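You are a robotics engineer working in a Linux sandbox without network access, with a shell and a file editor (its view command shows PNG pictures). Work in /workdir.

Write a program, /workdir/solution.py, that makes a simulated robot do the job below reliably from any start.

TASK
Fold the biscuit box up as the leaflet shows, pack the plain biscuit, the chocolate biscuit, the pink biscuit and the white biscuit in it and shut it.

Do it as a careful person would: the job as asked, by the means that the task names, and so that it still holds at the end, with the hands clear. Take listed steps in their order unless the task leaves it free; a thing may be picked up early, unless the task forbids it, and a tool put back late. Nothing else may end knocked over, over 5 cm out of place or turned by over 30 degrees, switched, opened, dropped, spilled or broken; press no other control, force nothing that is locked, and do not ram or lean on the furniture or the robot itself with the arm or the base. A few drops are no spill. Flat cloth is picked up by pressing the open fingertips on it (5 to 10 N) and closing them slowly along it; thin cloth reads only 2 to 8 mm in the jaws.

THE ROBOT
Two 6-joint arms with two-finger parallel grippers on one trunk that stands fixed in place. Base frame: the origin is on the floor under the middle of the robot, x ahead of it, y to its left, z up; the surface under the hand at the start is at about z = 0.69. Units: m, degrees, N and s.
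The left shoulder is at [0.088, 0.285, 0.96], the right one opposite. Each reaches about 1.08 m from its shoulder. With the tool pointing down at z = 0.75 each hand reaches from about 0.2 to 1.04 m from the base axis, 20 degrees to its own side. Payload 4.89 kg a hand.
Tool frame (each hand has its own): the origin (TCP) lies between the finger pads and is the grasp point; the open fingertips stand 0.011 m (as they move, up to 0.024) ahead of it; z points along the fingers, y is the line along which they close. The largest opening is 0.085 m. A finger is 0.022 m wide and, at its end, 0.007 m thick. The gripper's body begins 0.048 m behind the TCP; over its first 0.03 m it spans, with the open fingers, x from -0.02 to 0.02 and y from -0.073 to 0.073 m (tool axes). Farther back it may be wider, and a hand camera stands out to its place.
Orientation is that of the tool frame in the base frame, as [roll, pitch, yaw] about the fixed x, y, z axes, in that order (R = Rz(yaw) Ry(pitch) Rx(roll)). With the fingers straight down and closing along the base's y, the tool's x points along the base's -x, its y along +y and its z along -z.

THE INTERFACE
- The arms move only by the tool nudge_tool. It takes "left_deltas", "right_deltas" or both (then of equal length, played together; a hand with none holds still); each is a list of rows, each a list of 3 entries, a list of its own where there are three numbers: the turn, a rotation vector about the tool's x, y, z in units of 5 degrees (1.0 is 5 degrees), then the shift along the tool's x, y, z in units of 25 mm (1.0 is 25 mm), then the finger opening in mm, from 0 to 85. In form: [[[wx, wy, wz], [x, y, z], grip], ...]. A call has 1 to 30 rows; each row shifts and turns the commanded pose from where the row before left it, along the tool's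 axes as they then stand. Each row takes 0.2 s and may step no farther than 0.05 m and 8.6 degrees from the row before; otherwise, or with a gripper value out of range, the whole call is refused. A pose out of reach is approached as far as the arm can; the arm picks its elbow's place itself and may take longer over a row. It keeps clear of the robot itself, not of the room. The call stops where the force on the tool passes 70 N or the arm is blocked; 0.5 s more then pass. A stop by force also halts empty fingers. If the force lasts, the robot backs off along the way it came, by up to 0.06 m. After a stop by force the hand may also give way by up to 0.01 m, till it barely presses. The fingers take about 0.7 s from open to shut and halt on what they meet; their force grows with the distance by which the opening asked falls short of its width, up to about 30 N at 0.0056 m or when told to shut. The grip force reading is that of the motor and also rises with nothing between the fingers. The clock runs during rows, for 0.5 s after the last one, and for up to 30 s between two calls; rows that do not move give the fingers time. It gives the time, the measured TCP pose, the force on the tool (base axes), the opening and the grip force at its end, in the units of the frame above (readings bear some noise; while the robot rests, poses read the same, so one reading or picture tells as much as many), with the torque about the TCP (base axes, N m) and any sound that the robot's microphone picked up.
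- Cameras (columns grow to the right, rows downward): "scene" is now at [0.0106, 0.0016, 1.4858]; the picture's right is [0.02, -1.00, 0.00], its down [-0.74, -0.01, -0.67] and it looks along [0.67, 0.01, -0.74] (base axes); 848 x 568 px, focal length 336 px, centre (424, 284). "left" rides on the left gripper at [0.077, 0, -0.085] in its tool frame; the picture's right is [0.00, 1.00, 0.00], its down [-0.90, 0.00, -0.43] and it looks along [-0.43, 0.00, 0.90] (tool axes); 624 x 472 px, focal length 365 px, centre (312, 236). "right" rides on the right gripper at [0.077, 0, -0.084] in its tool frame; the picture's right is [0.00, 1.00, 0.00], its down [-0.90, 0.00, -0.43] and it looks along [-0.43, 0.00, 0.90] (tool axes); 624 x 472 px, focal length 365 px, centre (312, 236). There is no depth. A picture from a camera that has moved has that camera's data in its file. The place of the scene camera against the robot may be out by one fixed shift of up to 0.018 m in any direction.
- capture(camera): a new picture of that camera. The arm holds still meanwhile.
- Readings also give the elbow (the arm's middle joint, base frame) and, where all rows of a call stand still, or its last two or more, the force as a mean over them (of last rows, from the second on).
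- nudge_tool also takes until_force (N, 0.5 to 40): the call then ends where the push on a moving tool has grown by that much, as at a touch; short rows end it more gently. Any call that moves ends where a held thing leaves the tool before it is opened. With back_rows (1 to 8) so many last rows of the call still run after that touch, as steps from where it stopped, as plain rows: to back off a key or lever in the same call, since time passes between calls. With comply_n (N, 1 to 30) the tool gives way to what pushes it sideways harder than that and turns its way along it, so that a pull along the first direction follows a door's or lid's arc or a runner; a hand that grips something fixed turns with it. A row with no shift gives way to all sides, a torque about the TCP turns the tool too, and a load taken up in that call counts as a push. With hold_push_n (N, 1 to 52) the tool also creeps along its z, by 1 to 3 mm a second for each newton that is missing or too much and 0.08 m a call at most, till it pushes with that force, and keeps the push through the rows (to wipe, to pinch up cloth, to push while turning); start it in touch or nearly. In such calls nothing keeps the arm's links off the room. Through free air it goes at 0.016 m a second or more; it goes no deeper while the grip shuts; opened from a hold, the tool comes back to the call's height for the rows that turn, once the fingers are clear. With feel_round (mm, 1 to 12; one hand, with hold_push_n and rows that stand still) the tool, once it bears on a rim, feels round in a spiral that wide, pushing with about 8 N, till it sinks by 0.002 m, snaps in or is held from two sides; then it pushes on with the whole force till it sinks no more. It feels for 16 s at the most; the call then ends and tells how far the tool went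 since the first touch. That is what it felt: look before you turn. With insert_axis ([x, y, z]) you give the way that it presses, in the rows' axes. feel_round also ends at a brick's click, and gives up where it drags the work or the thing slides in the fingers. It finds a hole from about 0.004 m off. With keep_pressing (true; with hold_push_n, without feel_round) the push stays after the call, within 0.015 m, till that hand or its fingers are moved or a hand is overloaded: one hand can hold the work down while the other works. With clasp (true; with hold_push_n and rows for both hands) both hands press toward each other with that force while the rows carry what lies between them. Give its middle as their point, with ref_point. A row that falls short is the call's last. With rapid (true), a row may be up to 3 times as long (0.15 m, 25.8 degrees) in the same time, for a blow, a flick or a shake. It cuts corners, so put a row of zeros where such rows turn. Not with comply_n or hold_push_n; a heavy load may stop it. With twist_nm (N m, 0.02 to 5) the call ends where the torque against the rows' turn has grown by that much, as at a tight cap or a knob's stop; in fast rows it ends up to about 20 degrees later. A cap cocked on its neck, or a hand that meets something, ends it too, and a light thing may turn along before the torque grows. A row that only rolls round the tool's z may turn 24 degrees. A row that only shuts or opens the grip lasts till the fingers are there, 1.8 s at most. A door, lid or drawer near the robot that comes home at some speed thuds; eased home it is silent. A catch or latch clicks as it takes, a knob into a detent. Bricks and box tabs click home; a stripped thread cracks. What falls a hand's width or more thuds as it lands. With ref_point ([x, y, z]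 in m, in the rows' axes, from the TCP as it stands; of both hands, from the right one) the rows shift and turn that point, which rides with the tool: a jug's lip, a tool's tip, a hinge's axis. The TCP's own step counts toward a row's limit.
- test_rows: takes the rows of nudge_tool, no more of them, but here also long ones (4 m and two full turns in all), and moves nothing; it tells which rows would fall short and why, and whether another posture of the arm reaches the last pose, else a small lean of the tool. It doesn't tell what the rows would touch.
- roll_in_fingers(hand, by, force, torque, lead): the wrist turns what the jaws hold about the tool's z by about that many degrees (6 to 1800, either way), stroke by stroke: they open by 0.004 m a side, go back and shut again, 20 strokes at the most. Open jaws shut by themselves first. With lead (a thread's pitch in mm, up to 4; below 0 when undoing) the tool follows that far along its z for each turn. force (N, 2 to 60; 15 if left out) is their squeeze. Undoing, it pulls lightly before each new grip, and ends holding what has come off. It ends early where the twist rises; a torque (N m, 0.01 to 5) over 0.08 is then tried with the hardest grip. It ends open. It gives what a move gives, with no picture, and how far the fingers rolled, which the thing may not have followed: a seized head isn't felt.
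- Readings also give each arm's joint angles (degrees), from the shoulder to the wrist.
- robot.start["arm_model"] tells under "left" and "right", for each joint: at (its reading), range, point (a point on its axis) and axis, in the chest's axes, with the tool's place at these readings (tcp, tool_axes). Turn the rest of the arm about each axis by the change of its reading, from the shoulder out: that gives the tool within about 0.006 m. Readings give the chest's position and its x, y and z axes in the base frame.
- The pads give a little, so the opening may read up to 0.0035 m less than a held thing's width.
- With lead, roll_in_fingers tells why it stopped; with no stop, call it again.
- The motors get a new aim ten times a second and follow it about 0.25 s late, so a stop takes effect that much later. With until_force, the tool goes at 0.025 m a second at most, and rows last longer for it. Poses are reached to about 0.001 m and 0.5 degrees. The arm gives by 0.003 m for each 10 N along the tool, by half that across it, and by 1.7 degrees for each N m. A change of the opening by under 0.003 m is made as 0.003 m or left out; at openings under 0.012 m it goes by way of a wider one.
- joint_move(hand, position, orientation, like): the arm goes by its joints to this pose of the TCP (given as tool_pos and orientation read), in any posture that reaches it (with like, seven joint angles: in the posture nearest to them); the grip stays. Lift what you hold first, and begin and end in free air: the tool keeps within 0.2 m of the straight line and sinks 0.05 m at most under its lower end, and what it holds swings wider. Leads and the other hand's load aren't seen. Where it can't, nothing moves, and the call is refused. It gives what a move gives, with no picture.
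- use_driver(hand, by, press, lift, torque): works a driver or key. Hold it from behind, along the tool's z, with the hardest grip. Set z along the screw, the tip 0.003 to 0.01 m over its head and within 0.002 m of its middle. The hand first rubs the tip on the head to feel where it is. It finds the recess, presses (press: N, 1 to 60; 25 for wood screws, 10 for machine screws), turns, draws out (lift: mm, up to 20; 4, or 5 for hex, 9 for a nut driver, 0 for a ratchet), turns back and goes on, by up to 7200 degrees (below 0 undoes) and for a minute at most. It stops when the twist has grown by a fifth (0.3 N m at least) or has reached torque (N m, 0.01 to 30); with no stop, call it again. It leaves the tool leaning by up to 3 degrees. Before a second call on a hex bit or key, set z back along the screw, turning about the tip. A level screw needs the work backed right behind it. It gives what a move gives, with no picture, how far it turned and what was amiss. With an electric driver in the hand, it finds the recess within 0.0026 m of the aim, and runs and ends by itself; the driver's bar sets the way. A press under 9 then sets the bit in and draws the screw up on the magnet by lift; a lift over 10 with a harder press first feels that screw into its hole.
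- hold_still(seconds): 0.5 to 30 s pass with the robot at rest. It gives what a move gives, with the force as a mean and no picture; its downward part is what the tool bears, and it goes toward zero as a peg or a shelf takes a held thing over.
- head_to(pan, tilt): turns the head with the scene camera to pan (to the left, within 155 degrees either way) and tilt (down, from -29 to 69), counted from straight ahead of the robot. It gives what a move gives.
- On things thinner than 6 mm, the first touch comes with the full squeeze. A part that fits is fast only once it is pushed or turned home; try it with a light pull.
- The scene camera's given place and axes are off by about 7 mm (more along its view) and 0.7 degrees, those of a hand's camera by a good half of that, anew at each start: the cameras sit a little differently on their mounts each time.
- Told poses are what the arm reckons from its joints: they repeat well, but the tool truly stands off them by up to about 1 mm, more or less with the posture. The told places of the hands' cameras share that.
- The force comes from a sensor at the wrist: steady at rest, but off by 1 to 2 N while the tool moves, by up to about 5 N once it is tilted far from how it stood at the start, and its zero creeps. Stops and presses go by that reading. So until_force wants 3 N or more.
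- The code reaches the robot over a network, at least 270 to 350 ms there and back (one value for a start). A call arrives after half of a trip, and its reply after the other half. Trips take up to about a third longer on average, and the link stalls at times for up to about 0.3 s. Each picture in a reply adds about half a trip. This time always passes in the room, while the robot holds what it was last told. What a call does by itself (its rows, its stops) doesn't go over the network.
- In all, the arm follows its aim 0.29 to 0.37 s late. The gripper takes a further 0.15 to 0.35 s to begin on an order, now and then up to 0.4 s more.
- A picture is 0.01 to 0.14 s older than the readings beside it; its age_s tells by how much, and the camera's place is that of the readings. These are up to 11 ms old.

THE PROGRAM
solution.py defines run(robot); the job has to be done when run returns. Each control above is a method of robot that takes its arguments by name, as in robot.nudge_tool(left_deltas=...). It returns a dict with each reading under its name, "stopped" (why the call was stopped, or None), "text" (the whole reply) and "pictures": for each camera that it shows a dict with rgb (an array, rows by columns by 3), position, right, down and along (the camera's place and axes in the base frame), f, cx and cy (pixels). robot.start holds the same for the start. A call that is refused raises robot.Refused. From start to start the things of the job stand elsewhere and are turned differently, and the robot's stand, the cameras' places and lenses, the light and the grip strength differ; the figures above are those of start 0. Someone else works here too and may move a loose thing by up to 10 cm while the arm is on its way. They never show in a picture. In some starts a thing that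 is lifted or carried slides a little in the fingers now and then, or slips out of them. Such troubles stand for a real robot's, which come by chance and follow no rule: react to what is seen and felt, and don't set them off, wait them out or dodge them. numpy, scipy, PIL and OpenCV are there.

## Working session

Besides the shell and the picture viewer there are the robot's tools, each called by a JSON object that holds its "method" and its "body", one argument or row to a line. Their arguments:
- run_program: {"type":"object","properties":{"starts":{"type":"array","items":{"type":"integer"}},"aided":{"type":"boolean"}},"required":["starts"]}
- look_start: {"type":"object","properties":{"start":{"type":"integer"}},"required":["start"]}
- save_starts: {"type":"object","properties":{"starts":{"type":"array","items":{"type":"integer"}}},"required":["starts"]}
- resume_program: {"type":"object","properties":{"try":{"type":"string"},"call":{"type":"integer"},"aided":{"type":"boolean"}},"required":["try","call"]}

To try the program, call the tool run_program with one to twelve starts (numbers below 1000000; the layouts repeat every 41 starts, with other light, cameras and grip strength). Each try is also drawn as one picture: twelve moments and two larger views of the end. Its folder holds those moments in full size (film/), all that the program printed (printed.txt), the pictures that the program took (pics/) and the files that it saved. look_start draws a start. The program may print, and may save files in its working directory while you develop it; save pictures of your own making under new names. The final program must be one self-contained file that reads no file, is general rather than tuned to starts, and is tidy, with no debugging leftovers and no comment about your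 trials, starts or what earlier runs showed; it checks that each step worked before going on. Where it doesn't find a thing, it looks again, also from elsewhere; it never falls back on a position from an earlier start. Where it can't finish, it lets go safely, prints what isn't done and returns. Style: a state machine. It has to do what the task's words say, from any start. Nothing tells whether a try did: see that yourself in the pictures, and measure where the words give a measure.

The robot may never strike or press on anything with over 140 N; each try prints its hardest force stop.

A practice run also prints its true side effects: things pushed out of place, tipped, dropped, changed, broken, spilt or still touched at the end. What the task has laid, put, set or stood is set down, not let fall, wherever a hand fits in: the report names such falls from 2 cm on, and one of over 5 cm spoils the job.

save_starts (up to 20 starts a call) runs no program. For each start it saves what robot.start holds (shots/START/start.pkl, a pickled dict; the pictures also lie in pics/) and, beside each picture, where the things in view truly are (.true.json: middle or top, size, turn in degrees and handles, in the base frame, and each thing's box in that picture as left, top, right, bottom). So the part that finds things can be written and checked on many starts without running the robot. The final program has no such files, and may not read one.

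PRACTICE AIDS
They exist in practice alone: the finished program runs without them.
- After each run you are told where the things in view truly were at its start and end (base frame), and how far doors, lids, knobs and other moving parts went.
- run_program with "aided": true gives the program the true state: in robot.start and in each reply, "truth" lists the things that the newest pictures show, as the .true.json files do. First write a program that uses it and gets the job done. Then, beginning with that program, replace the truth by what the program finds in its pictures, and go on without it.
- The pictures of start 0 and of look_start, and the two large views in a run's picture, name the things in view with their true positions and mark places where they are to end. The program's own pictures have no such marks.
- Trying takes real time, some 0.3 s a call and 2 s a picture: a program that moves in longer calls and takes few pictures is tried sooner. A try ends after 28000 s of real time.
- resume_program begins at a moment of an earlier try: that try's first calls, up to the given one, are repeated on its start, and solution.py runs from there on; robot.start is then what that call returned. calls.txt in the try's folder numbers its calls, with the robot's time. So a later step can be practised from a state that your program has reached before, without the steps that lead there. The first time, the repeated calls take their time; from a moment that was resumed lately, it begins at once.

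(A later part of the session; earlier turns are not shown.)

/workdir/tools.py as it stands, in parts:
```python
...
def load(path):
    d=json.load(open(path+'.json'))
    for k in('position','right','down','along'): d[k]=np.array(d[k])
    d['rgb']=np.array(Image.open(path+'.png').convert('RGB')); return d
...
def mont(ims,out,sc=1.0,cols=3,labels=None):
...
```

{"method": "run_program", "body": {
  "starts": [185,186,188,191,193],
  "aided": true
}}

```text
start 185: the program ran to its end; ended at 1092 s after 420 calls; force stops 0; side effects: pink biscuit was let fall 4 cm into its place; picture: runs/062_start185/film.png
truly, at the start (base frame, m): biscuit box middle [0.691, -0.08, 0.691], turned -118.0 degrees; plain biscuit middle [0.813, 0.228, 0.708], turned 52.0 degrees; biscuit box inside top [0.692, -0.08, 0.693], turned -118.0 degrees; chocolate biscuit middle [0.744, 0.279, 0.708], turned 102.0 degrees; pink biscuit middle [0.755, 0.155, 0.708], turned 152.0 degrees; white biscuit middle [0.686, 0.206, 0.708], turned -158.0 degrees; biscuit box right front ear middle [0.548, -0.131, 0.691], turned to -0.0 degrees (shut 90.0, open 0.0); biscuit box right side middle [0.639, -0.179, 0.691], turned to -0.0 degrees (shut 90.0, open 0.0); biscuit box front wall middle [0.6, -0.032, 0.691], turned to -0.0 degrees (shut 90.0, open 0.0); biscuit box right back ear middle [0.729, -0.226, 0.691], turned to 0.0 degrees (shut 90.0, open 0.0); biscuit box wall top middle [0.574, -0.019, 0.691], turned to -0.0 degrees (shut 90.0, open 0.0); biscuit box inner wall middle [0.549, -0.006, 0.691], turned to -0.0 degrees (shut 90.0, open 0.0); biscuit tray middle [0.75, 0.218, 0.694], turned 142.0 degrees; biscuit box back wall middle [0.781, -0.127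, 0.691], turned to -0.0 degrees (shut 90.0, open 0.0); biscuit box right lid wing middle [0.823, -0.263, 0.691], turned to 0.0 degrees (shut 90.0, open 0.0); biscuit box left front ear middle [0.652, 0.067, 0.691], turned to -0.0 degrees (shut 90.0, open 0.0)
truly, at the end (base frame, m): biscuit box middle [0.624, -0.064, 0.691], turned -180.0 degrees; plain biscuit middle [0.661, -0.094, 0.707], turned 46.0 degrees; biscuit box inside top [0.624, -0.066, 0.693], turned -180.0 degrees; chocolate biscuit middle [0.586, -0.038, 0.707], turned 95.0 degrees; pink biscuit middle [0.647, -0.016, 0.718], turned -161.0 degrees; white biscuit middle [0.686, 0.206, 0.708], turned -158.0 degrees; biscuit box lid flap middle [0.626, -0.346, 0.72], turned to 54.5 degrees (shut 90.0, open 0.0); biscuit box right lid wing middle [0.544, -0.266, 0.718], turned to 91.5 degrees (shut 90.0, open 0.0); biscuit box lid middle [0.626, -0.263, 0.698], turned to -0.3 degrees (shut 90.0, open 0.0); biscuit box left lid wing middle [0.707, -0.265, 0.718], turned to 93.0 degrees (shut 90.0, open 0.0); biscuit box right back ear middle [0.566, -0.139, 0.717], turned to 86.9 degrees (shut 90.0, open 0.0); biscuit box back wall middle [0.625, -0.166, 0.693], turned to 3.5 degrees (shut 90.0, open 0.0); biscuit box left back ear middle [0.683, -0.137, 0.717], turned to 90.3 degrees (shut 90.0, open 0.0); biscuit box right side middle [0.537, -0.065, 0.717], turned to 89.0 degrees (shut 90.0, open 0.0); biscuit tray middle [0.75, 0.218, 0.694], turned 142.0 degrees
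truly, parts that move: biscuit box right front ear turns from 90 (shut) to 0 (open) degrees: -0 at the start, -3.5 to 150.1 on the way, 89.6 at the end; biscuit box right side turns from 90 (shut) to 0 (open) degrees: -0 at the start, -0 to 136.2 on the way, 89 at the end; biscuit box front wall turns from 90 (shut) to 0 (open) degrees: -0 at the start, -0 to 90.5 on the way, 89.4 at the end; biscuit box right back ear turns from 90 (shut) to 0 (open) degrees: 0 at the start, -3.5 to 152.1 on the way, 86.9 at the end; biscuit box wall top turns from 90 (shut) to 0 (open) degrees: -0 at the start, -0 to 96.6 on the way, 86.6 at the end; biscuit box inner wall turns from 90 (shut) to 0 (open) degrees: -0 at the start, -0 to 108.6 on the way, 92.6 at the end; biscuit box back wall turns from 90 (shut) to 0 (open) degrees: -0 at the start, -0.2 to 89.4 on the way, 3.5 at the end; biscuit box right lid wing turns from 90 (shut) to 0 (open) degrees: 0 at the start, 0 to 153.2 on the way, 91.5 at the end
Setback while packing the biscuits: the pink biscuit has slipped out of the fingers
Setback while packing the biscuits: the pink biscuit is not in sight
Setback while packing the biscuits: the pink biscuit is not in sight
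Setback while packing the biscuits: the pink biscuit is not in sight
Setback while packing the biscuits: the pink biscuit is not in sight
Not done: packing the biscuits; shutting the lid

start 186: the program ran to its end; ended at 1115 s after 436 calls; force stops 0; side effects: alfajor was dropped, not set down; pink biscuit was let fall 5 cm into its place; picture: runs/062_start186/film.png
truly, at the start (base frame, m): biscuit box middle [0.686, -0.216, 0.691], turned -86.0 degrees; plain biscuit middle [0.666, 0.12, 0.708], turned 93.0 degrees; biscuit box inside top [0.688, -0.216, 0.693], turned -86.0 degrees; chocolate biscuit middle [0.582, 0.114, 0.708], turned 143.0 degrees; pink biscuit middle [0.671, 0.027, 0.708], turned -167.0 degrees; white biscuit middle [0.586, 0.021, 0.708], turned -117.0 degrees; biscuit box right side middle [0.694, -0.328, 0.691], turned to -0.0 degrees (shut 90.0, open 0.0); biscuit box right front ear middle [0.592, -0.335, 0.691], turned to -0.0 degrees (shut 90.0, open 0.0); biscuit box right back ear middle [0.796, -0.321, 0.691], turned to 0.0 degrees (shut 90.0, open 0.0); biscuit box front wall middle [0.584, -0.223, 0.691], turned to -0.0 degrees (shut 90.0, open 0.0); biscuit box wall top middle [0.556, -0.225, 0.691], turned to -0.0 degrees (shut 90.0, open 0.0); biscuit box inner wall middle [0.527, -0.227, 0.691], turned to -0.0 degrees (shut 90.0, open 0.0); biscuit box back wall middle [0.788, -0.209, 0.691], turned to -0.0 degrees (shut 90.0, open 0.0); biscuit box right lid wing middle [0.895, -0.303, 0.691], turned to 0.0 degrees (shut 90.0, open 0.0); biscuit tray middle [0.626, 0.071, 0.694], turned -177.0 degrees; biscuit box left side middle [0.679, -0.104, 0.691], turned to -0.0 degrees (shut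 90.0, open 0.0)
truly, at the end (base frame, m): biscuit box middle [0.626, -0.178, 0.691], turned -180.0 degrees; plain biscuit middle [0.663, -0.21, 0.707], turned 87.0 degrees; biscuit box inside top [0.626, -0.18, 0.693], turned -180.0 degrees; chocolate biscuit middle [0.589, -0.151, 0.707], turned 137.0 degrees; pink biscuit middle [0.603, -0.059, 0.704], turned -146.0 degrees; white biscuit middle [0.586, 0.021, 0.708], turned -117.0 degrees; biscuit box right lid wing middle [0.545, -0.379, 0.72], turned to 90.7 degrees (shut 90.0, open 0.0); biscuit box lid flap middle [0.627, -0.459, 0.724], turned to 54.5 degrees (shut 90.0, open 0.0); biscuit box lid middle [0.627, -0.377, 0.701], turned to -0.3 degrees (shut 90.0, open 0.0); biscuit box right back ear middle [0.568, -0.251, 0.717], turned to 91.3 degrees (shut 90.0, open 0.0); biscuit box back wall middle [0.626, -0.28, 0.693], turned to 4.4 degrees (shut 90.0, open 0.0); biscuit box left lid wing middle [0.708, -0.378, 0.72], turned to 91.9 degrees (shut 90.0, open 0.0); biscuit box right side middle [0.539, -0.178, 0.717], turned to 89.2 degrees (shut 90.0, open 0.0); biscuit box left back ear middle [0.684, -0.251, 0.717], turned to 89.5 degrees (shut 90.0, open 0.0); biscuit box wall top middle [0.625, -0.104, 0.743], turned to 89.2 degrees (shut 90.0, open 0.0); biscuit box left side middle [0.712, -0.177, 0.717], turned to 89.3 degrees (shut 90.0, open 0.0)
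truly, parts that move: biscuit box right side turns from 90 (shut) to 0 (open) degrees: -0 at the start, -0 to 135.7 on the way, 89.2 at the end; biscuit box right front ear turns from 90 (shut) to 0 (open) degrees: -0 at the start, -2.6 to 152.1 on the way, 89.6 at the end; biscuit box right back ear turns from 90 (shut) to 0 (open) degrees: 0 at the start, -2.6 to 153.5 on the way, 91.3 at the end; biscuit box front wall turns from 90 (shut) to 0 (open) degrees: -0 at the start, -0 to 90.6 on the way, 89.4 at the end; biscuit box wall top turns from 90 (shut) to 0 (open) degrees: -0 at the start, -0 to 97.6 on the way, 89.2 at the end; biscuit box inner wall turns from 90 (shut) to 0 (open) degrees: -0 at the start, -0 to 109.1 on the way, 89.9 at the end; biscuit box back wall turns from 90 (shut) to 0 (open) degrees: -0 at the start, -0 to 89.2 on the way, 4.4 at the end; biscuit box right lid wing turns from 90 (shut) to 0 (open) degrees: 0 at the start, 0 to 151.9 on the way, 90.7 at the end
Setback while packing the biscuits: the pink biscuit has slipped out of the fingers
Setback while packing the biscuits: the pink biscuit is not in sight
Setback while packing the biscuits: the pink biscuit is not in sight
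Setback while packing the biscuits: the pink biscuit is not in sight
Setback while packing the biscuits: the pink biscuit is not in sight
Not done: packing the biscuits; shutting the lid

start 188: the program ran to its end; ended at 1104 s after 438 calls; force stops 0; side effects: white biscuit was let fall 5 cm into its place; picture: runs/062_start188/film.png
truly, at the start (base frame, m): biscuit box middle [0.672, -0.091, 0.691], turned -108.0 degrees; plain biscuit middle [0.605, 0.212, 0.708], turned -179.0 degrees; biscuit box inside top [0.674, -0.092, 0.693], turned -108.0 degrees; chocolate biscuit middle [0.608, 0.127, 0.708], turned -129.0 degrees; pink biscuit middle [0.698, 0.212, 0.708], turned -79.0 degrees; white biscuit middle [0.701, 0.127, 0.708], turned -29.0 degrees; biscuit box right side middle [0.637, -0.198, 0.691], turned to 0.0 degrees (shut 90.0, open 0.0); biscuit box right back ear middle [0.733, -0.23, 0.691], turned to 0.0 degrees (shut 90.0, open 0.0); biscuit box right front ear middle [0.54, -0.165, 0.691], turned to -0.0 degrees (shut 90.0, open 0.0); biscuit box back wall middle [0.769, -0.124, 0.691], turned to -0.0 degrees (shut 90.0, open 0.0); biscuit box front wall middle [0.575, -0.059, 0.691], turned to -0.0 degrees (shut 90.0, open 0.0); biscuit box wall top middle [0.548, -0.05, 0.691], turned to -0.0 degrees (shut 90.0, open 0.0); biscuit box right lid wing middle [0.832, -0.252, 0.691], turned to 0.0 degrees (shut 90.0, open 0.0); biscuit box inner wall middle [0.521, -0.041, 0.691], turned to -0.0 degrees (shut 90.0, open 0.0); biscuit tray middle [0.652, 0.17, 0.694], turned -89.0 degrees; biscuit box lid middle [0.861, -0.154, 0.691], turned to 0.0 degrees (shut 90.0, open 0.0)
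truly, at the end (base frame, m): biscuit box middle [0.626, -0.095, 0.691], turned -180.0 degrees; plain biscuit middle [0.663, -0.128, 0.707], turned 173.0 degrees; biscuit box inside top [0.626, -0.097, 0.693], turned -180.0 degrees; chocolate biscuit middle [0.588, -0.068, 0.707], turned -136.0 degrees; pink biscuit middle [0.591, -0.127, 0.707], turned -86.0 degrees; white biscuit middle [0.646, -0.076, 0.707], turned -24.0 degrees; biscuit box right lid wing middle [0.545, -0.296, 0.72], turned to 91.9 degrees (shut 90.0, open 0.0); biscuit box lid flap middle [0.627, -0.376, 0.723], turned to 55.5 degrees (shut 90.0, open 0.0); biscuit box lid middle [0.626, -0.294, 0.7], turned to -0.4 degrees (shut 90.0, open 0.0); biscuit box left lid wing middle [0.707, -0.296, 0.72], turned to 93.2 degrees (shut 90.0, open 0.0); biscuit box right back ear middle [0.568, -0.169, 0.717], turned to 88.6 degrees (shut 90.0, open 0.0); biscuit box back wall middle [0.626, -0.197, 0.693], turned to 4.3 degrees (shut 90.0, open 0.0); biscuit tray middle [0.652, 0.17, 0.694], turned -89.0 degrees; biscuit box right side middle [0.539, -0.095, 0.717], turned to 89.0 degrees (shut 90.0, open 0.0); biscuit box left back ear middle [0.684, -0.169, 0.717], turned to 89.1 degrees (shut 90.0, open 0.0)
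truly, parts that move: biscuit box right side turns from 90 (shut) to 0 (open) degrees: 0 at the start, 0 to 135.5 on the way, 89 at the end; biscuit box right back ear turns from 90 (shut) to 0 (open) degrees: 0 at the start, -2.3 to 149 on the way, 88.6 at the end; biscuit box right front ear turns from 90 (shut) to 0 (open) degrees: -0 at the start, -2.3 to 149.8 on the way, 89.6 at the end; biscuit box back wall turns from 90 (shut) to 0 (open) degrees: -0 at the start, -0.1 to 89.8 on the way, 4.3 at the end; biscuit box front wall turns from 90 (shut) to 0 (open) degrees: -0 at the start, -0 to 90.5 on the way, 89.4 at the end; biscuit box wall top turns from 90 (shut) to 0 (open) degrees: -0 at the start, -0 to 97.1 on the way, 86.7 at the end; biscuit box right lid wing turns from 90 (shut) to 0 (open) degrees: 0 at the start, 0 to 153.8 on the way, 91.9 at the end; biscuit box inner wall turns from 90 (shut) to 0 (open) degrees: -0 at the start, -0 to 108.6 on the way, 92.5 at the end
Setback while packing the biscuits: the white biscuit has slipped out of the fingers
Setback while packing the biscuits: the white biscuit is not in sight
Setback while packing the biscuits: the white biscuit is not in sight
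Setback while packing the biscuits: the white biscuit is not in sight
Setback while packing the biscuits: the white biscuit is not in sight
Not done: packing the biscuits; shutting the lid

start 191: the program ran to its end; ended at 1165 s after 463 calls; force stops 0; side effects: none; picture: runs/062_start191/film.png
truly, at the start (base frame, m): biscuit box middle [0.652, -0.171, 0.691], turned -111.0 degrees; plain biscuit middle [0.719, 0.149, 0.708], turned 64.0 degrees; biscuit box inside top [0.653, -0.172, 0.693], turned -111.0 degrees; chocolate biscuit middle [0.642, 0.185, 0.708], turned 114.0 degrees; pink biscuit middle [0.677, 0.066, 0.708], turned 164.0 degrees; white biscuit middle [0.6, 0.102, 0.708], turned -146.0 degrees; biscuit box right side middle [0.612, -0.276, 0.691], turned to -0.0 degrees (shut 90.0, open 0.0); biscuit tray middle [0.66, 0.126, 0.694], turned 154.0 degrees; biscuit box right front ear middle [0.516, -0.24, 0.691], turned to -0.0 degrees (shut 90.0, open 0.0); biscuit box right back ear middle [0.707, -0.312, 0.691], turned to 0.0 degrees (shut 90.0, open 0.0); biscuit box front wall middle [0.556, -0.135, 0.691], turned to -0.0 degrees (shut 90.0, open 0.0); biscuit box back wall middle [0.747, -0.207, 0.691], turned to -0.0 degrees (shut 90.0, open 0.0); biscuit box wall top middle [0.529, -0.125, 0.691], turned to -0.0 degrees (shut 90.0, open 0.0); biscuit box inner wall middle [0.503, -0.115, 0.691], turned to -0.0 degrees (shut 90.0, open 0.0); biscuit box left side middle [0.691, -0.066, 0.691], turned to -0.0 degrees (shut 90.0, open 0.0); biscuit box right lid wing middle [0.805, -0.338, 0.691], turned to 0.0 degrees (shut 90.0, open 0.0)
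truly, at the end (base frame, m): biscuit box middle [0.625, -0.144, 0.691], turned 180.0 degrees; plain biscuit middle [0.661, -0.176, 0.707], turned 57.0 degrees; biscuit box inside top [0.625, -0.146, 0.693], turned 180.0 degrees; chocolate biscuit middle [0.587, -0.118, 0.707], turned -114.0 degrees; pink biscuit middle [0.589, -0.178, 0.707], turned 157.0 degrees; white biscuit middle [0.658, -0.117, 0.707], turned -153.0 degrees; biscuit box right back ear middle [0.566, -0.218, 0.717], turned to 89.4 degrees (shut 90.0, open 0.0); biscuit box back wall middle [0.625, -0.222, 0.717], turned to 87.5 degrees (shut 90.0, open 0.0); biscuit box right lid wing middle [0.543, -0.148, 0.724], turned to 92.5 degrees (shut 90.0, open 0.0); biscuit box right side middle [0.538, -0.144, 0.717], turned to 89.2 degrees (shut 90.0, open 0.0); biscuit box lid middle [0.625, -0.151, 0.744], turned to 91.6 degrees (shut 90.0, open 0.0); biscuit box left back ear middle [0.683, -0.218, 0.717], turned to 89.5 degrees (shut 90.0, open 0.0); biscuit box left lid wing middle [0.706, -0.148, 0.724], turned to 92.1 degrees (shut 90.0, open 0.0); biscuit box right front ear middle [0.567, -0.071, 0.717], turned to 89.6 degrees (shut 90.0, open 0.0); biscuit tray middle [0.66, 0.126, 0.694], turned 154.0 degrees; biscuit box left side middle [0.711, -0.144, 0.717], turned to 89.9 degrees (shut 90.0, open 0.0)
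truly, parts that move: biscuit box right side turns from 90 (shut) to 0 (open) degrees: -0 at the start, -0 to 136.8 on the way, 89.2 at the end; biscuit box right front ear turns from 90 (shut) to 0 (open) degrees: -0 at the start, -4.6 to 149.9 on the way, 89.6 at the end; biscuit box right back ear turns from 90 (shut) to 0 (open) degrees: 0 at the start, -4.6 to 150 on the way, 89.4 at the end; biscuit box front wall turns from 90 (shut) to 0 (open) degrees: -0 at the start, -0 to 90.6 on the way, 89.4 at the end; biscuit box back wall turns from 90 (shut) to 0 (open) degrees: -0 at the start, -0.1 to 90 on the way, 87.5 at the end; biscuit box wall top turns from 90 (shut) to 0 (open) degrees: -0 at the start, -0 to 98.2 on the way, 88.1 at the end; biscuit box inner wall turns from 90 (shut) to 0 (open) degrees: -0 at the start, -0 to 108.3 on the way, 91.1 at the end; biscuit box left side turns from 90 (shut) to 0 (open) degrees: -0 at the start, -0 to 137.4 on the way, 89.9 at the end
Setback while packing the biscuits: the chocolate biscuit has slipped out of the fingers
The biscuits are packed and the box is shut.

start 193: the program ran to its end; ended at 1123 s after 447 calls; force stops 0; side effects: white biscuit was let fall 4 cm into its place; picture: runs/062_start193/film.png
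truly, at the start (base frame, m): biscuit box middle [0.569, -0.159, 0.691], turned -99.0 degrees; plain biscuit middle [0.612, 0.069, 0.708], turned -55.0 degrees; biscuit box inside top [0.571, -0.159, 0.693], turned -99.0 degrees; chocolate biscuit middle [0.681, 0.119, 0.708], turned -5.0 degrees; pink biscuit middle [0.56, 0.146, 0.708], turned 45.0 degrees; white biscuit middle [0.628, 0.196, 0.708], turned 95.0 degrees; biscuit box back wall middle [0.67, -0.175, 0.691], turned to -0.0 degrees (shut 90.0, open 0.0); biscuit box right side middle [0.551, -0.27, 0.691], turned to -0.0 degrees (shut 90.0, open 0.0); biscuit box right back ear middle [0.652, -0.286, 0.691], turned to 0.0 degrees (shut 90.0, open 0.0); biscuit box left side middle [0.587, -0.048, 0.691], turned to -0.0 degrees (shut 90.0, open 0.0); biscuit box front wall middle [0.468, -0.142, 0.691], turned to -0.0 degrees (shut 90.0, open 0.0); biscuit box left back ear middle [0.688, -0.065, 0.691], turned to 0.0 degrees (shut 90.0, open 0.0); biscuit box lid middle [0.766, -0.191, 0.691], turned to 0.0 degrees (shut 90.0, open 0.0); biscuit box right front ear middle [0.45, -0.253, 0.691], turned to -0.0 degrees (shut 90.0, open 0.0); biscuit tray middle [0.62, 0.132, 0.694], turned 35.0 degrees; biscuit box right lid wing middle [0.753, -0.292, 0.691], turned to 0.0 degrees (shut 90.0, open 0.0)
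truly, at the end (base frame, m): biscuit box middle [0.627, -0.141, 0.691], turned -180.0 degrees; plain biscuit middle [0.663, -0.174, 0.707], turned -122.0 degrees; biscuit box inside top [0.627, -0.143, 0.693], turned -180.0 degrees; chocolate biscuit middle [0.588, -0.116, 0.707], turned -12.0 degrees; pink biscuit middle [0.591, -0.174, 0.707], turned 38.0 degrees; white biscuit middle [0.64, -0.088, 0.719], turned 0.0 degrees; biscuit box right lid wing middle [0.546, -0.342, 0.72], turned to 92.5 degrees (shut 90.0, open 0.0); biscuit box lid flap middle [0.628, -0.422, 0.723], turned to 54.2 degrees (shut 90.0, open 0.0); biscuit box lid middle [0.628, -0.34, 0.7], turned to -0.4 degrees (shut 90.0, open 0.0); biscuit box right back ear middle [0.569, -0.215, 0.717], turned to 89.0 degrees (shut 90.0, open 0.0); biscuit box left lid wing middle [0.709, -0.342, 0.72], turned to 92.3 degrees (shut 90.0, open 0.0); biscuit box back wall middle [0.627, -0.243, 0.693], turned to 4.4 degrees (shut 90.0, open 0.0); biscuit box right side middle [0.54, -0.141, 0.717], turned to 89.1 degrees (shut 90.0, open 0.0); biscuit box left back ear middle [0.685, -0.214, 0.717], turned to 90.2 degrees (shut 90.0, open 0.0); cooling rack middle [0.72, 0.65, 0.699], turned -92.0 degrees; biscuit tray middle [0.62, 0.132, 0.694], turned 35.0 degrees
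truly, parts that move: biscuit box back wall turns from 90 (shut) to 0 (open) degrees: -0 at the start, -0.2 to 89.8 on the way, 4.4 at the end; biscuit box right side turns from 90 (shut) to 0 (open) degrees: -0 at the start, -0 to 136.3 on the way, 89.1 at the end; biscuit box right back ear turns from 90 (shut) to 0 (open) degrees: 0 at the start, -3.7 to 152.6 on the way, 89 at the end; biscuit box left side turns from 90 (shut) to 0 (open) degrees: -0 at the start, -0 to 135.4 on the way, 89.6 at the end; biscuit box front wall turns from 90 (shut) to 0 (open) degrees: -0 at the start, -0 to 90.5 on the way, 89.4 at the end; biscuit box left back ear turns from 90 (shut) to 0 (open) degrees: 0 at the start, -2.1 to 151.8 on the way, 90.2 at the end; biscuit box lid turns from 90 (shut) to 0 (open) degrees: 0 at the start, -2.7 to 10.9 on the way, -0.4 at the end; biscuit box right front ear turns from 90 (shut) to 0 (open) degrees: -0 at the start, -3.7 to 152.2 on the way, 89.6 at the end
Setback while packing the biscuits: the white biscuit has slipped out of the fingers
Setback while packing the biscuits: the white biscuit is not in sight
Setback while packing the biscuits: the white biscuit is not in sight
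Setback while packing the biscuits: the white biscuit is not in sight
Setback while packing the biscuits: the white biscuit is not in sight
Not done: packing the biscuits; shutting the lid
```

```bash
cd /workdir; cp job.py w/job_062.py; for s in 185 186 188 193 191; do echo $s; grep -A3 DROP runs/062_start$s/log.txt | cut -c1-150; done; python3 - <<'E'
from tools import *
ims=[];lb=[]
for s in (185,186,188,193):
    fs=[f[:-4] for f in sorted(glob.glob(f'runs/062_start{s}/pics/*left.png'))][-2:]
    ims+=[load(f)['rgb'] for f in fs]; lb+=[f[5:] for f in fs]
mont(ims,'w/a.png',0.6,4,lb)
E
```

```text
185
   DROP
#381 pack:1308 L(-64.5,0.5,70.1) F(0.0,1.0,-0.4) w70.4 cho(-25,-39,17,0) pin(-47,22,28,93) 
#382 pack:1308 L(-65.3,-0.1,74.9) F(-0.2,1.1,-0.1) w70.4  
#383 pack:1308 L(-66.4,-0.0,79.5) F(0.4,1.3,-0.7) w49.6 g0.0  
186
   DROP
#389 pack:1308 L(-80.5,0.7,70.1) F(-2.1,-0.1,-1.3) w70.8 pin(-119,-19,14,180) 
#390 pack:1308 L(-81.4,0.0,74.9) F(-2.0,-0.1,-0.9) w70.8  
#391 pack:1308 L(-81.5,-1.0,79.0) F(-1.4,-0.3,-0.8) w48.8 g0.1  
188
   DROP
#399 pack:1308 L(5.3,0.2,69.9) F(0.8,-0.3,0.0) w70.1 pla(33,37,17,0) whi(-19,20,17,180) BW=4 
#400 pack:1308 L(5.3,0.2,74.8) F(0.8,-0.2,0.0) w70.1  
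#401 pack:1308 L(5.3,0.2,79.1) F(0.5,-0.0,-0.2) w48.7 g0.0  
193
   DROP
#408 pack:1308 L(-66.2,9.5,70.0) F(-0.1,0.7,-0.9) w70.7 whi(-52,15,29,90) 
#409 pack:1308 L(-66.1,9.5,74.9) F(0.2,0.9,-0.8) w70.7  
#410 pack:1308 L(-66.0,9.3,79.0) F(-0.2,0.4,-1.5) w49.7 g0.0  
191
   DROP
#363 pack:1308 L(-84.1,20.0,70.1) F(-0.3,-0.7,0.2) w70.4 cho(-136,16,14,180) 
#364 pack:1308 L(-84.1,20.1,75.0) F(-0.1,-1.0,0.3) w70.4  
#365 pack:1308 L(-84.4,19.9,80.2) F(-0.3,-0.3,-0.5) w49.6 g0.0  
```

View /workdir/w/a.png

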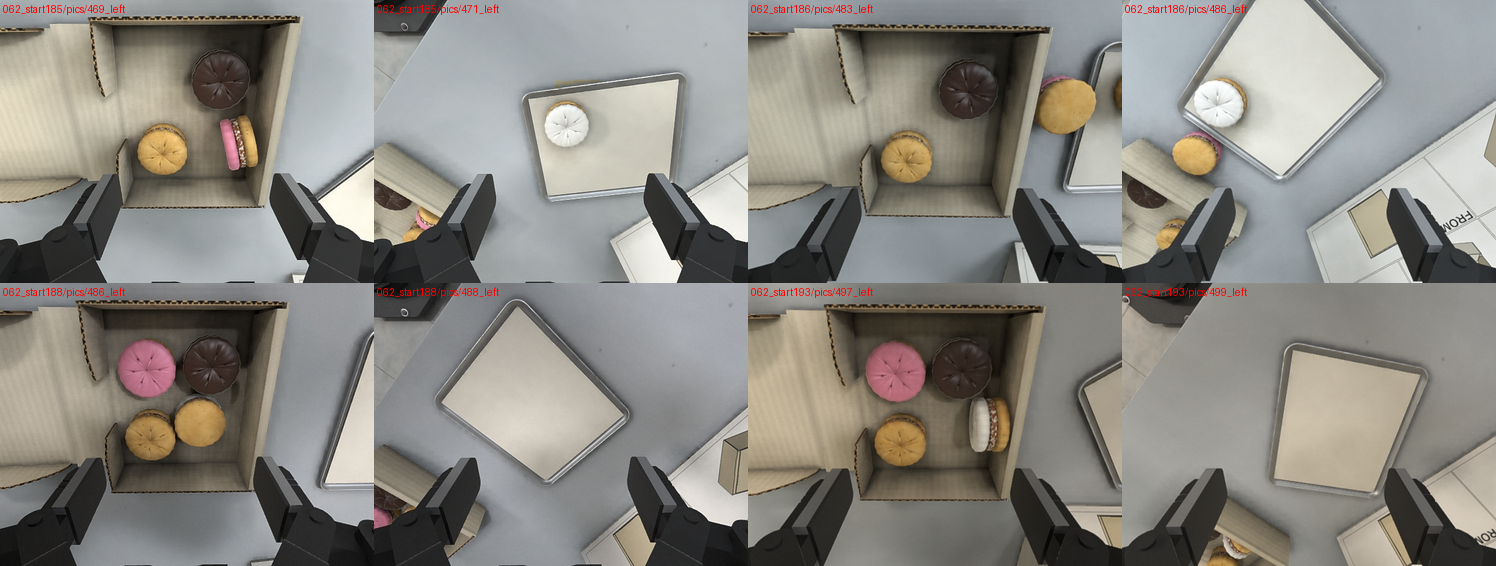

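```bash
cd /workdir && ls && wc -l p1_base.py p2_sight.py p3_job.py job.py && cat mk.sh && cat p1_base.py
```

```text
__pycache__
dev.py
go.sh
job.py
kin.py
l.sh
lib0.py
mk.sh
p1_base.py
p2_sight.py
p3_job.py
pics
runs
s.sh
shots
solution.py
start0
steps.py
tools.py
v.sh
w
   382 p1_base.py
   305 p2_sight.py
   709 p3_job.py
  1396 job.py
  2792 total
#!/bin/bash
cd /workdir; cat p1_base.py p2_sight.py p3_job.py > job.py; python3 -m pyflakes job.py 2>/dev/null; python3 -c "import job"
"""Fold a mailer box from its flat blank, pack four biscuits in it and shut it.

Lengths are in mm and angles in degrees. The world frame is the robot's base frame with z = 0 on
the counter. The box frame has its origin under the middle of the box's base, u from the front
wall towards the lid and v to the left of that.
"""
import re
from collections import namedtuple
from contextlib import suppress
from enum import Enum

import cv2
import numpy as np
from scipy.ndimage import gaussian_filter1d, map_coordinates
from scipy.optimize import least_squares
from scipy.spatial.transform import Rotation

COUNTER = np.array([0.0, 0.0, 690.0])
UP = np.array([0.0, 0.0, 1.0])


class Setback(Exception):
    """A step has not worked; its state may be tried again."""


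class OutOfReach(Setback):
    """An arm has fallen short of a pose."""


# ---------------------------------------------------------------------------- geometry

def vec(*parts):
    return np.array(parts, float)


def cos_sin(angle):
    return np.cos(np.radians(angle)), np.sin(np.radians(angle))


def level(heading):
    """The level unit vector with this heading."""
    return vec(*cos_sin(heading), 0)


def upright(angle):
    """The unit vector in the u-z plane that rises from +u by this angle."""
    c, s = cos_sin(angle)
    return vec(c, 0, s)


def turned(axis, angle):
    return Rotation.from_rotvec(np.radians(angle) * np.asarray(axis, float)).as_matrix()


def wrap(angle):
    return (angle + 180) % 360 - 180


def sweep(start, end, step):
    """Angles from start to end, both included, at most a step apart."""
    return np.linspace(start, end, int(np.ceil(abs(end - start) / step)) + 1)


class Place(namedtuple("Place", "x y heading")):
    """A frame that lies on the counter."""

    def to_world(self, points):
        return np.asarray(points, float) @ turned(UP, self.heading).T + (self.x, self.y, 0)

    def from_world(self, points):
        return (np.asarray(points, float) - (self.x, self.y, 0)) @ turned(UP, self.heading)

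    def apart(self, other):
        """Distance and turn between two places."""
        return np.hypot(self.x - other.x, self.y - other.y), abs(wrap(self.heading - other.heading))


WORLD = Place(0.0, 0.0, 0.0)


# ---------------------------------------------------------------------------- the box

CARD = 1.5                      # half the thickness of the card
HALF_LENGTH, HALF_WIDTH = 76.5, 86.5
WALL = 51.2                     # height of a wall from crease to crease
EAR_HINGE, EAR_FOOT = 73.2, 89.5
ROLLED_WALL = -73.0             # u of the middle of the finished front wall
LID_END, FLAP_END = 270.3, 312.6
WING_HINGE, WING = 82.0, 42.7
LEFT, RIGHT = 1, -1
NAME = {LEFT: "left", RIGHT: "right"}

# A panel folds up about the line through `hinge` that is square to the heading `out`.
Panel = namedtuple("Panel", "parent hinge out outline")


def mirrored(half):
    return half + [(u, -v) for u, v in reversed(half)]


def blank_panels():
    panels = {
        "base": Panel(None, (0, 0), 0, mirrored([(-76.5, 86.5), (76.5, 86.5)])),
        "front wall": Panel("base", (-76.5, 0), 180, mirrored([(-128.1, 88), (-76.5, 88)])),
        "wall top": Panel("front wall", (-128.1, 0), 180, mirrored([(-134.6, 84), (-128.1, 84)])),
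        "inner wall": Panel("wall top", (-134.6, 0), 180, mirrored(
            [(-183.2, 30), (-186, 31), (-186, 63), (-183.2, 65), (-183.2, 81), (-134.6, 84)])),
        "back wall": Panel("base", (76.5, 0), 0, mirrored([(76.5, 86.5), (127.8, 86.5)])),
        "lid": Panel("back wall", (127.8, 0), 0, mirrored([(127.8, 82.5), (LID_END, 82.5)])),
        "flap": Panel("lid", (LID_END, 0), 0, mirrored([(LID_END, 77), (FLAP_END, 65)])),
    }
    for side, name in NAME.items():
        def own(points):
            return [(u, side * v) for u, v in points]
        panels[f"{name} side"] = Panel("base", (0, side * HALF_WIDTH), side * 90, own(
            [(-74, 86.5), (-74, 137.5), (73, 137.5), (73, 86.5)]))
        panels[f"{name} front ear"] = Panel(f"{name} side", (-74, 0), 180, own(
            [(-74, 89.5), (-133, 89.5), (-133, 125.5), (-113.3, 135.5), (-74, 135.5)]))
        panels[f"{name} back ear"] = Panel(f"{name} side", (73, 0), 0, own(
            [(73, 89.5), (131.6, 89.5), (131.6, 125.5), (111.8, 135.5), (73, 135.5)]))
        panels[f"{name} wing"] = Panel("lid", (0, side * WING_HINGE), side * 90, own(
            [(134, 82), (135.5, 90), (141.4, 100.2), (158, 113), (180.6, 124.7), (246.7, 124.7), (263.5, 82)]))
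    return panels


PANELS = blank_panels()
FLAT = {name: 0.0 for name in PANELS}


def panel_frames(angles):
    """For each panel, the turn and shift that take it from the flat blank to its folded place."""
    frames = {}
    for name, panel in PANELS.items():
        turn, shift = frames.get(panel.parent, (np.eye(3), np.zeros(3)))
        hinge = vec(*panel.hinge, CARD)
        fold = turned(level(panel.out - 90), angles[name])
        frames[name] = turn @ fold, turn @ (hinge - fold @ hinge) + shift
    return frames


def folded(points, owners, angles):
    """Points of the flat blank, each on the panel named in `owners`, where folding takes them."""
    result = np.empty_like(points)
    for name, (turn, shift) in panel_frames(angles).items():
        own = owners == name
        result[own] = points[own] @ turn.T + shift
    return result


def rim_samples(spacing=4.0):
    """Points along the outline of every panel, with the outline's direction and the panel's name."""
    points, directions, owners = [], [], []
    for name, panel in PANELS.items():
        corners = np.c_[panel.outline, np.full(len(panel.outline), CARD)]
        for a, b in zip(corners, np.roll(corners, -1, 0)):
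            length = np.linalg.norm(b - a)
            for along in np.arange(3, length - 2.5, spacing):
                points.append(a + (b - a) * along / length)
                directions.append((b - a) / length)
                owners.append(name)
    return np.array(points), np.array(directions), np.array(owners)


def face_samples(spacing=18.0):
    """Points well inside the panels, and the panel of each."""
    points, owners = [], []
    for name, panel in PANELS.items():
        outline = np.float32(panel.outline)
        low, high = outline.min(0) + 7, outline.max(0) - 7
        for u in sweep(low[0], high[0], spacing):
            for v in sweep(low[1], high[1], spacing):
                if cv2.pointPolygonTest(outline, (float(u), float(v)), True) > 5:
                    points.append((u, v, CARD))
                    owners.append(name)
    return np.array(points), np.array(owners)


RIM, RIM_DIRECTION, RIM_OWNER = rim_samples()
FACE, FACE_OWNER = face_samples()


def solids(angles):
    """Each panel's two faces as polygons in the box frame."""
    return {name: [np.c_[PANELS[name].outline, np.full(len(PANELS[name].outline), z)] @ turn.T + shift
                   for z in (0, 2 * CARD)]
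            for name, (turn, shift) in panel_frames(angles).items()}


# ---------------------------------------------------------------------------- the hands

FINGER_HALF_WIDTH, FINGER_THICKNESS = 11.0, 7.0
STIFFNESS = 2.6                 # N for each mm that the fingertips are held back from their aim
POINTING_DOWN = np.diag([-1.0, 1.0, -1.0])

# A waypoint; what is left out stays as it is. `at` is the point midway between the fingertips and
# `yaw` the heading of the hand's side that is away from its camera. With `lean` the fingertips
# are ahead of the wrist along that heading, with `roll` to the left of it.
To = namedtuple("To", "at yaw lean roll grip", defaults=(None,) * 5)


def attitude(yaw, lean, roll):
    return Rotation.from_euler("ZYX", [yaw, -lean, roll], degrees=True).as_matrix() @ POINTING_DOWN


def tips_ahead(opening):
    """How far the fingertips stand ahead of the TCP at this opening."""
    return 24 - 57 * (0.995 - np.sqrt(1 - (opening / 114 - 0.1) ** 2))


class Hand:
    """One arm, moved through waypoints in the frame that its rig works in."""

    def __init__(self, rig, side):
        self.rig, self.side, self.name = rig, side, NAME[side]
        self.pressing = False
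        self.aim = vec(0, 0, 0, 0, 0, 0, min(85, round(self.width)))
        self.aim = self.measured()

    @property
    def width(self):
        return self.rig.readings[f"{self.name}_width"] * 1000

    @property
    def force(self):
        return np.array(self.rig.readings[f"{self.name}_wrist_force"]) @ turned(UP, self.rig.frame.heading)

    @property
    def tip(self):
        return self.rig.frame.from_world(self.aim[:3])

    @property
    def true_tip(self):
        return self.rig.frame.from_world(self.measured()[:3])

    @property
    def axis(self):
        """The way that the fingers point."""
        return attitude(self.aim[3] - self.rig.frame.heading, *self.aim[4:6])[:, 2]

    def measured(self):
        readings = self.rig.readings
        turn = Rotation.from_euler("xyz", readings[f"{self.name}_orientation"], degrees=True).as_matrix()
        yaw, pitch, roll = Rotation.from_matrix(turn @ POINTING_DOWN).as_euler("ZYX", degrees=True)
        tip = np.array(readings[f"{self.name}_tool_pos"]) * 1000 - COUNTER + turn[:, 2] * tips_ahead(self.aim[6])
        return np.r_[tip, self.aim[3] + wrap(yaw - self.aim[3]), -pitch, roll, self.aim[6]]

    def plan(self, waypoints, frame, step, turn):
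        """The aims, one for each row, that lead through the waypoints."""
        aims = [self.aim]
        for to in waypoints:
            goal = aims[-1].copy()
            if to.at is not None:
                goal[:3] = frame.to_world(to.at)
            yaw = None if to.yaw is None else to.yaw + frame.heading
            for index, value in enumerate((yaw, to.lean, to.roll, to.grip), 3):
                if value is not None:
                    goal[index] = value
            change = goal - aims[-1]
            count = max(np.linalg.norm(change[:3]) / step, np.linalg.norm(change[3:6]) / turn, 1)
            aims += list(np.linspace(aims[-1], goal, int(np.ceil(count - 1e-6)) + 1)[1:])
        return aims[1:]

    def rows(self, aims):
        def pose(aim):
            turn = attitude(*aim[3:6])
            return aim[:3] - turn[:, 2] * tips_ahead(aim[6]), turn

        rows, (position, turn) = [], pose(self.aim)
        for aim in aims:
            new_position, new_turn = pose(aim)
            spin = Rotation.from_matrix(turn.T @ new_turn).as_rotvec(degrees=True)
            rows.append([list(spin / 5), list(turn.T @ (new_position - position) / 25), float(aim[6])])
            position, turn = new_position, new_turn
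        return rows

    def move(self, *waypoints, step=35, turn=7, frame=None, **options):
        """Go through the waypoints. Returns whether a touch asked for by until_force ended the move."""
        self.pressing = False
        other = self.rig.hands[-self.side]
        aims = self.plan(waypoints, frame or self.rig.frame, step, turn)
        interruptions = 0
        while aims:
            batch = aims[:30]
            reply = self.rig.call("nudge_tool", **{f"{self.name}_deltas": self.rows(batch)}, **options)
            if not other.pressing:
                other.aim = other.measured()
            stop, short = reply["stopped"], "out of reach" in reply["text"]
            if not stop and not short:
                self.aim, aims = batch[-1], aims[30:]
                continue
            row = re.search(r"row (\d+)", stop or "")
            done = int(row.group(1)) if row else len(batch)
            self.aim = batch[min(done, len(batch)) - 1]
            self.aim = self.measured()
            if short:
                raise OutOfReach(f"the {self.name} hand cannot reach a pose")
            if "as much as was asked" in stop:
                return True
            interruptions += 1
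            if "held thing" not in stop or interruptions > 8:
                raise Setback(f"the {self.name} hand was {stop}")
            rest = [To(aim[:3], *aim[3:]) for aim in aims[max(done - 1, 0):]]
            aims = self.plan(rest, WORLD, step, turn)
        return False

    def shift(self, by, **options):
        return self.move(To(self.tip + by), **options)

    def travel(self, *waypoints, frame=None):
        """A move through free air, with what is left of the arm's error taken out at its end."""
        goal = self.plan(waypoints, frame or self.rig.frame, np.inf, np.inf)[-1]
        try:
            self.move(*waypoints, frame=frame)
        except OutOfReach:
            if np.linalg.norm(goal[:2] - self.aim[:2]) > 25:
                self.move(*waypoints[-2:], frame=frame)
        if np.linalg.norm(goal - self.measured()) > 1.5:
            self.aim = self.measured()
            self.move(To(goal[:3], *goal[3:]), frame=WORLD)

    def over(self, at, yaw, lean=0, roll=0, grip=0, height=100, frame=None):
        """Rise to a safe height, cross to above a point and come down to it."""
        frame = frame or self.rig.frame
        here = frame.from_world(self.aim[:3])
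        self.travel(To((here[0], here[1], max(height, here[2]))),
                    To((at[0], at[1], max(height, at[2])), yaw, lean, roll, grip), To(at), frame=frame)

    def dwell(self, seconds):
        """Keep the pose, and the push that goes with it."""
        self.move(*[To()] * round(seconds / 0.2))

        self.move(To(grip=opening), To(), To(), To())

    def press(self, force, rounds=3):
        """Press straight down and go on while the other hand works; further rounds ease any sideways drag."""
        for _ in range(rounds):
            eased = self.aim.copy()
            if self.pressing:
                eased[:2] += (turned(UP, self.rig.frame.heading) @ self.force)[:2] / STIFFNESS
            reply = self.rig.call("nudge_tool", **{f"{self.name}_deltas": self.rows([eased] * 6)}, hold_push_n=force,
                                  keep_pressing=True, insert_axis=list(attitude(*self.aim[3:6]).T @ -UP))
            self.aim, self.pressing = self.measured(), True
            if reply["stopped"] or self.force[2] < force / 2:
                raise Setback(f"the {self.name} hand has not come to bear on the box")
            if np.linalg.norm(self.force[:2]) < force / 8:
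                return

    def let_go(self, opening=None, distance=70):
        """Ease the push, open the fingers if asked to, and draw the hand back along them."""
        if self.pressing:
            self.shift(UP * (self.force[2] / STIFFNESS + 2), step=5)
            if self.force[2] > 4:
                self.shift(UP * (self.force[2] / STIFFNESS + 2), step=5)
            self.aim = self.measured()
        if opening is not None:
            self.set_grip(opening)
        self.shift(-self.axis * distance, step=15)
        self.aim = self.measured()


class Rig:
    """The robot: its newest readings, its two hands, and the frame that they work in."""

    def __init__(self, robot):
        self.robot, self.readings, self.frame = robot, robot.start, WORLD
        self.calls = self.clicks = 0
        self.hands = {side: Hand(self, side) for side in NAME}

    def call(self, control, **arguments):
        self.calls += 1
        try:
            reply = getattr(self.robot, control)(**arguments)
        except self.robot.Refused as refusal:
            raise Setback(f"the robot refused a call: {refusal}") from refusal
        self.clicks += reply["text"].count("click")
        if "left_tool_pos" in reply:
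            self.readings = reply
        return reply

    def capture(self, camera):
        return self.call("capture", camera=camera)["pictures"][camera]
```

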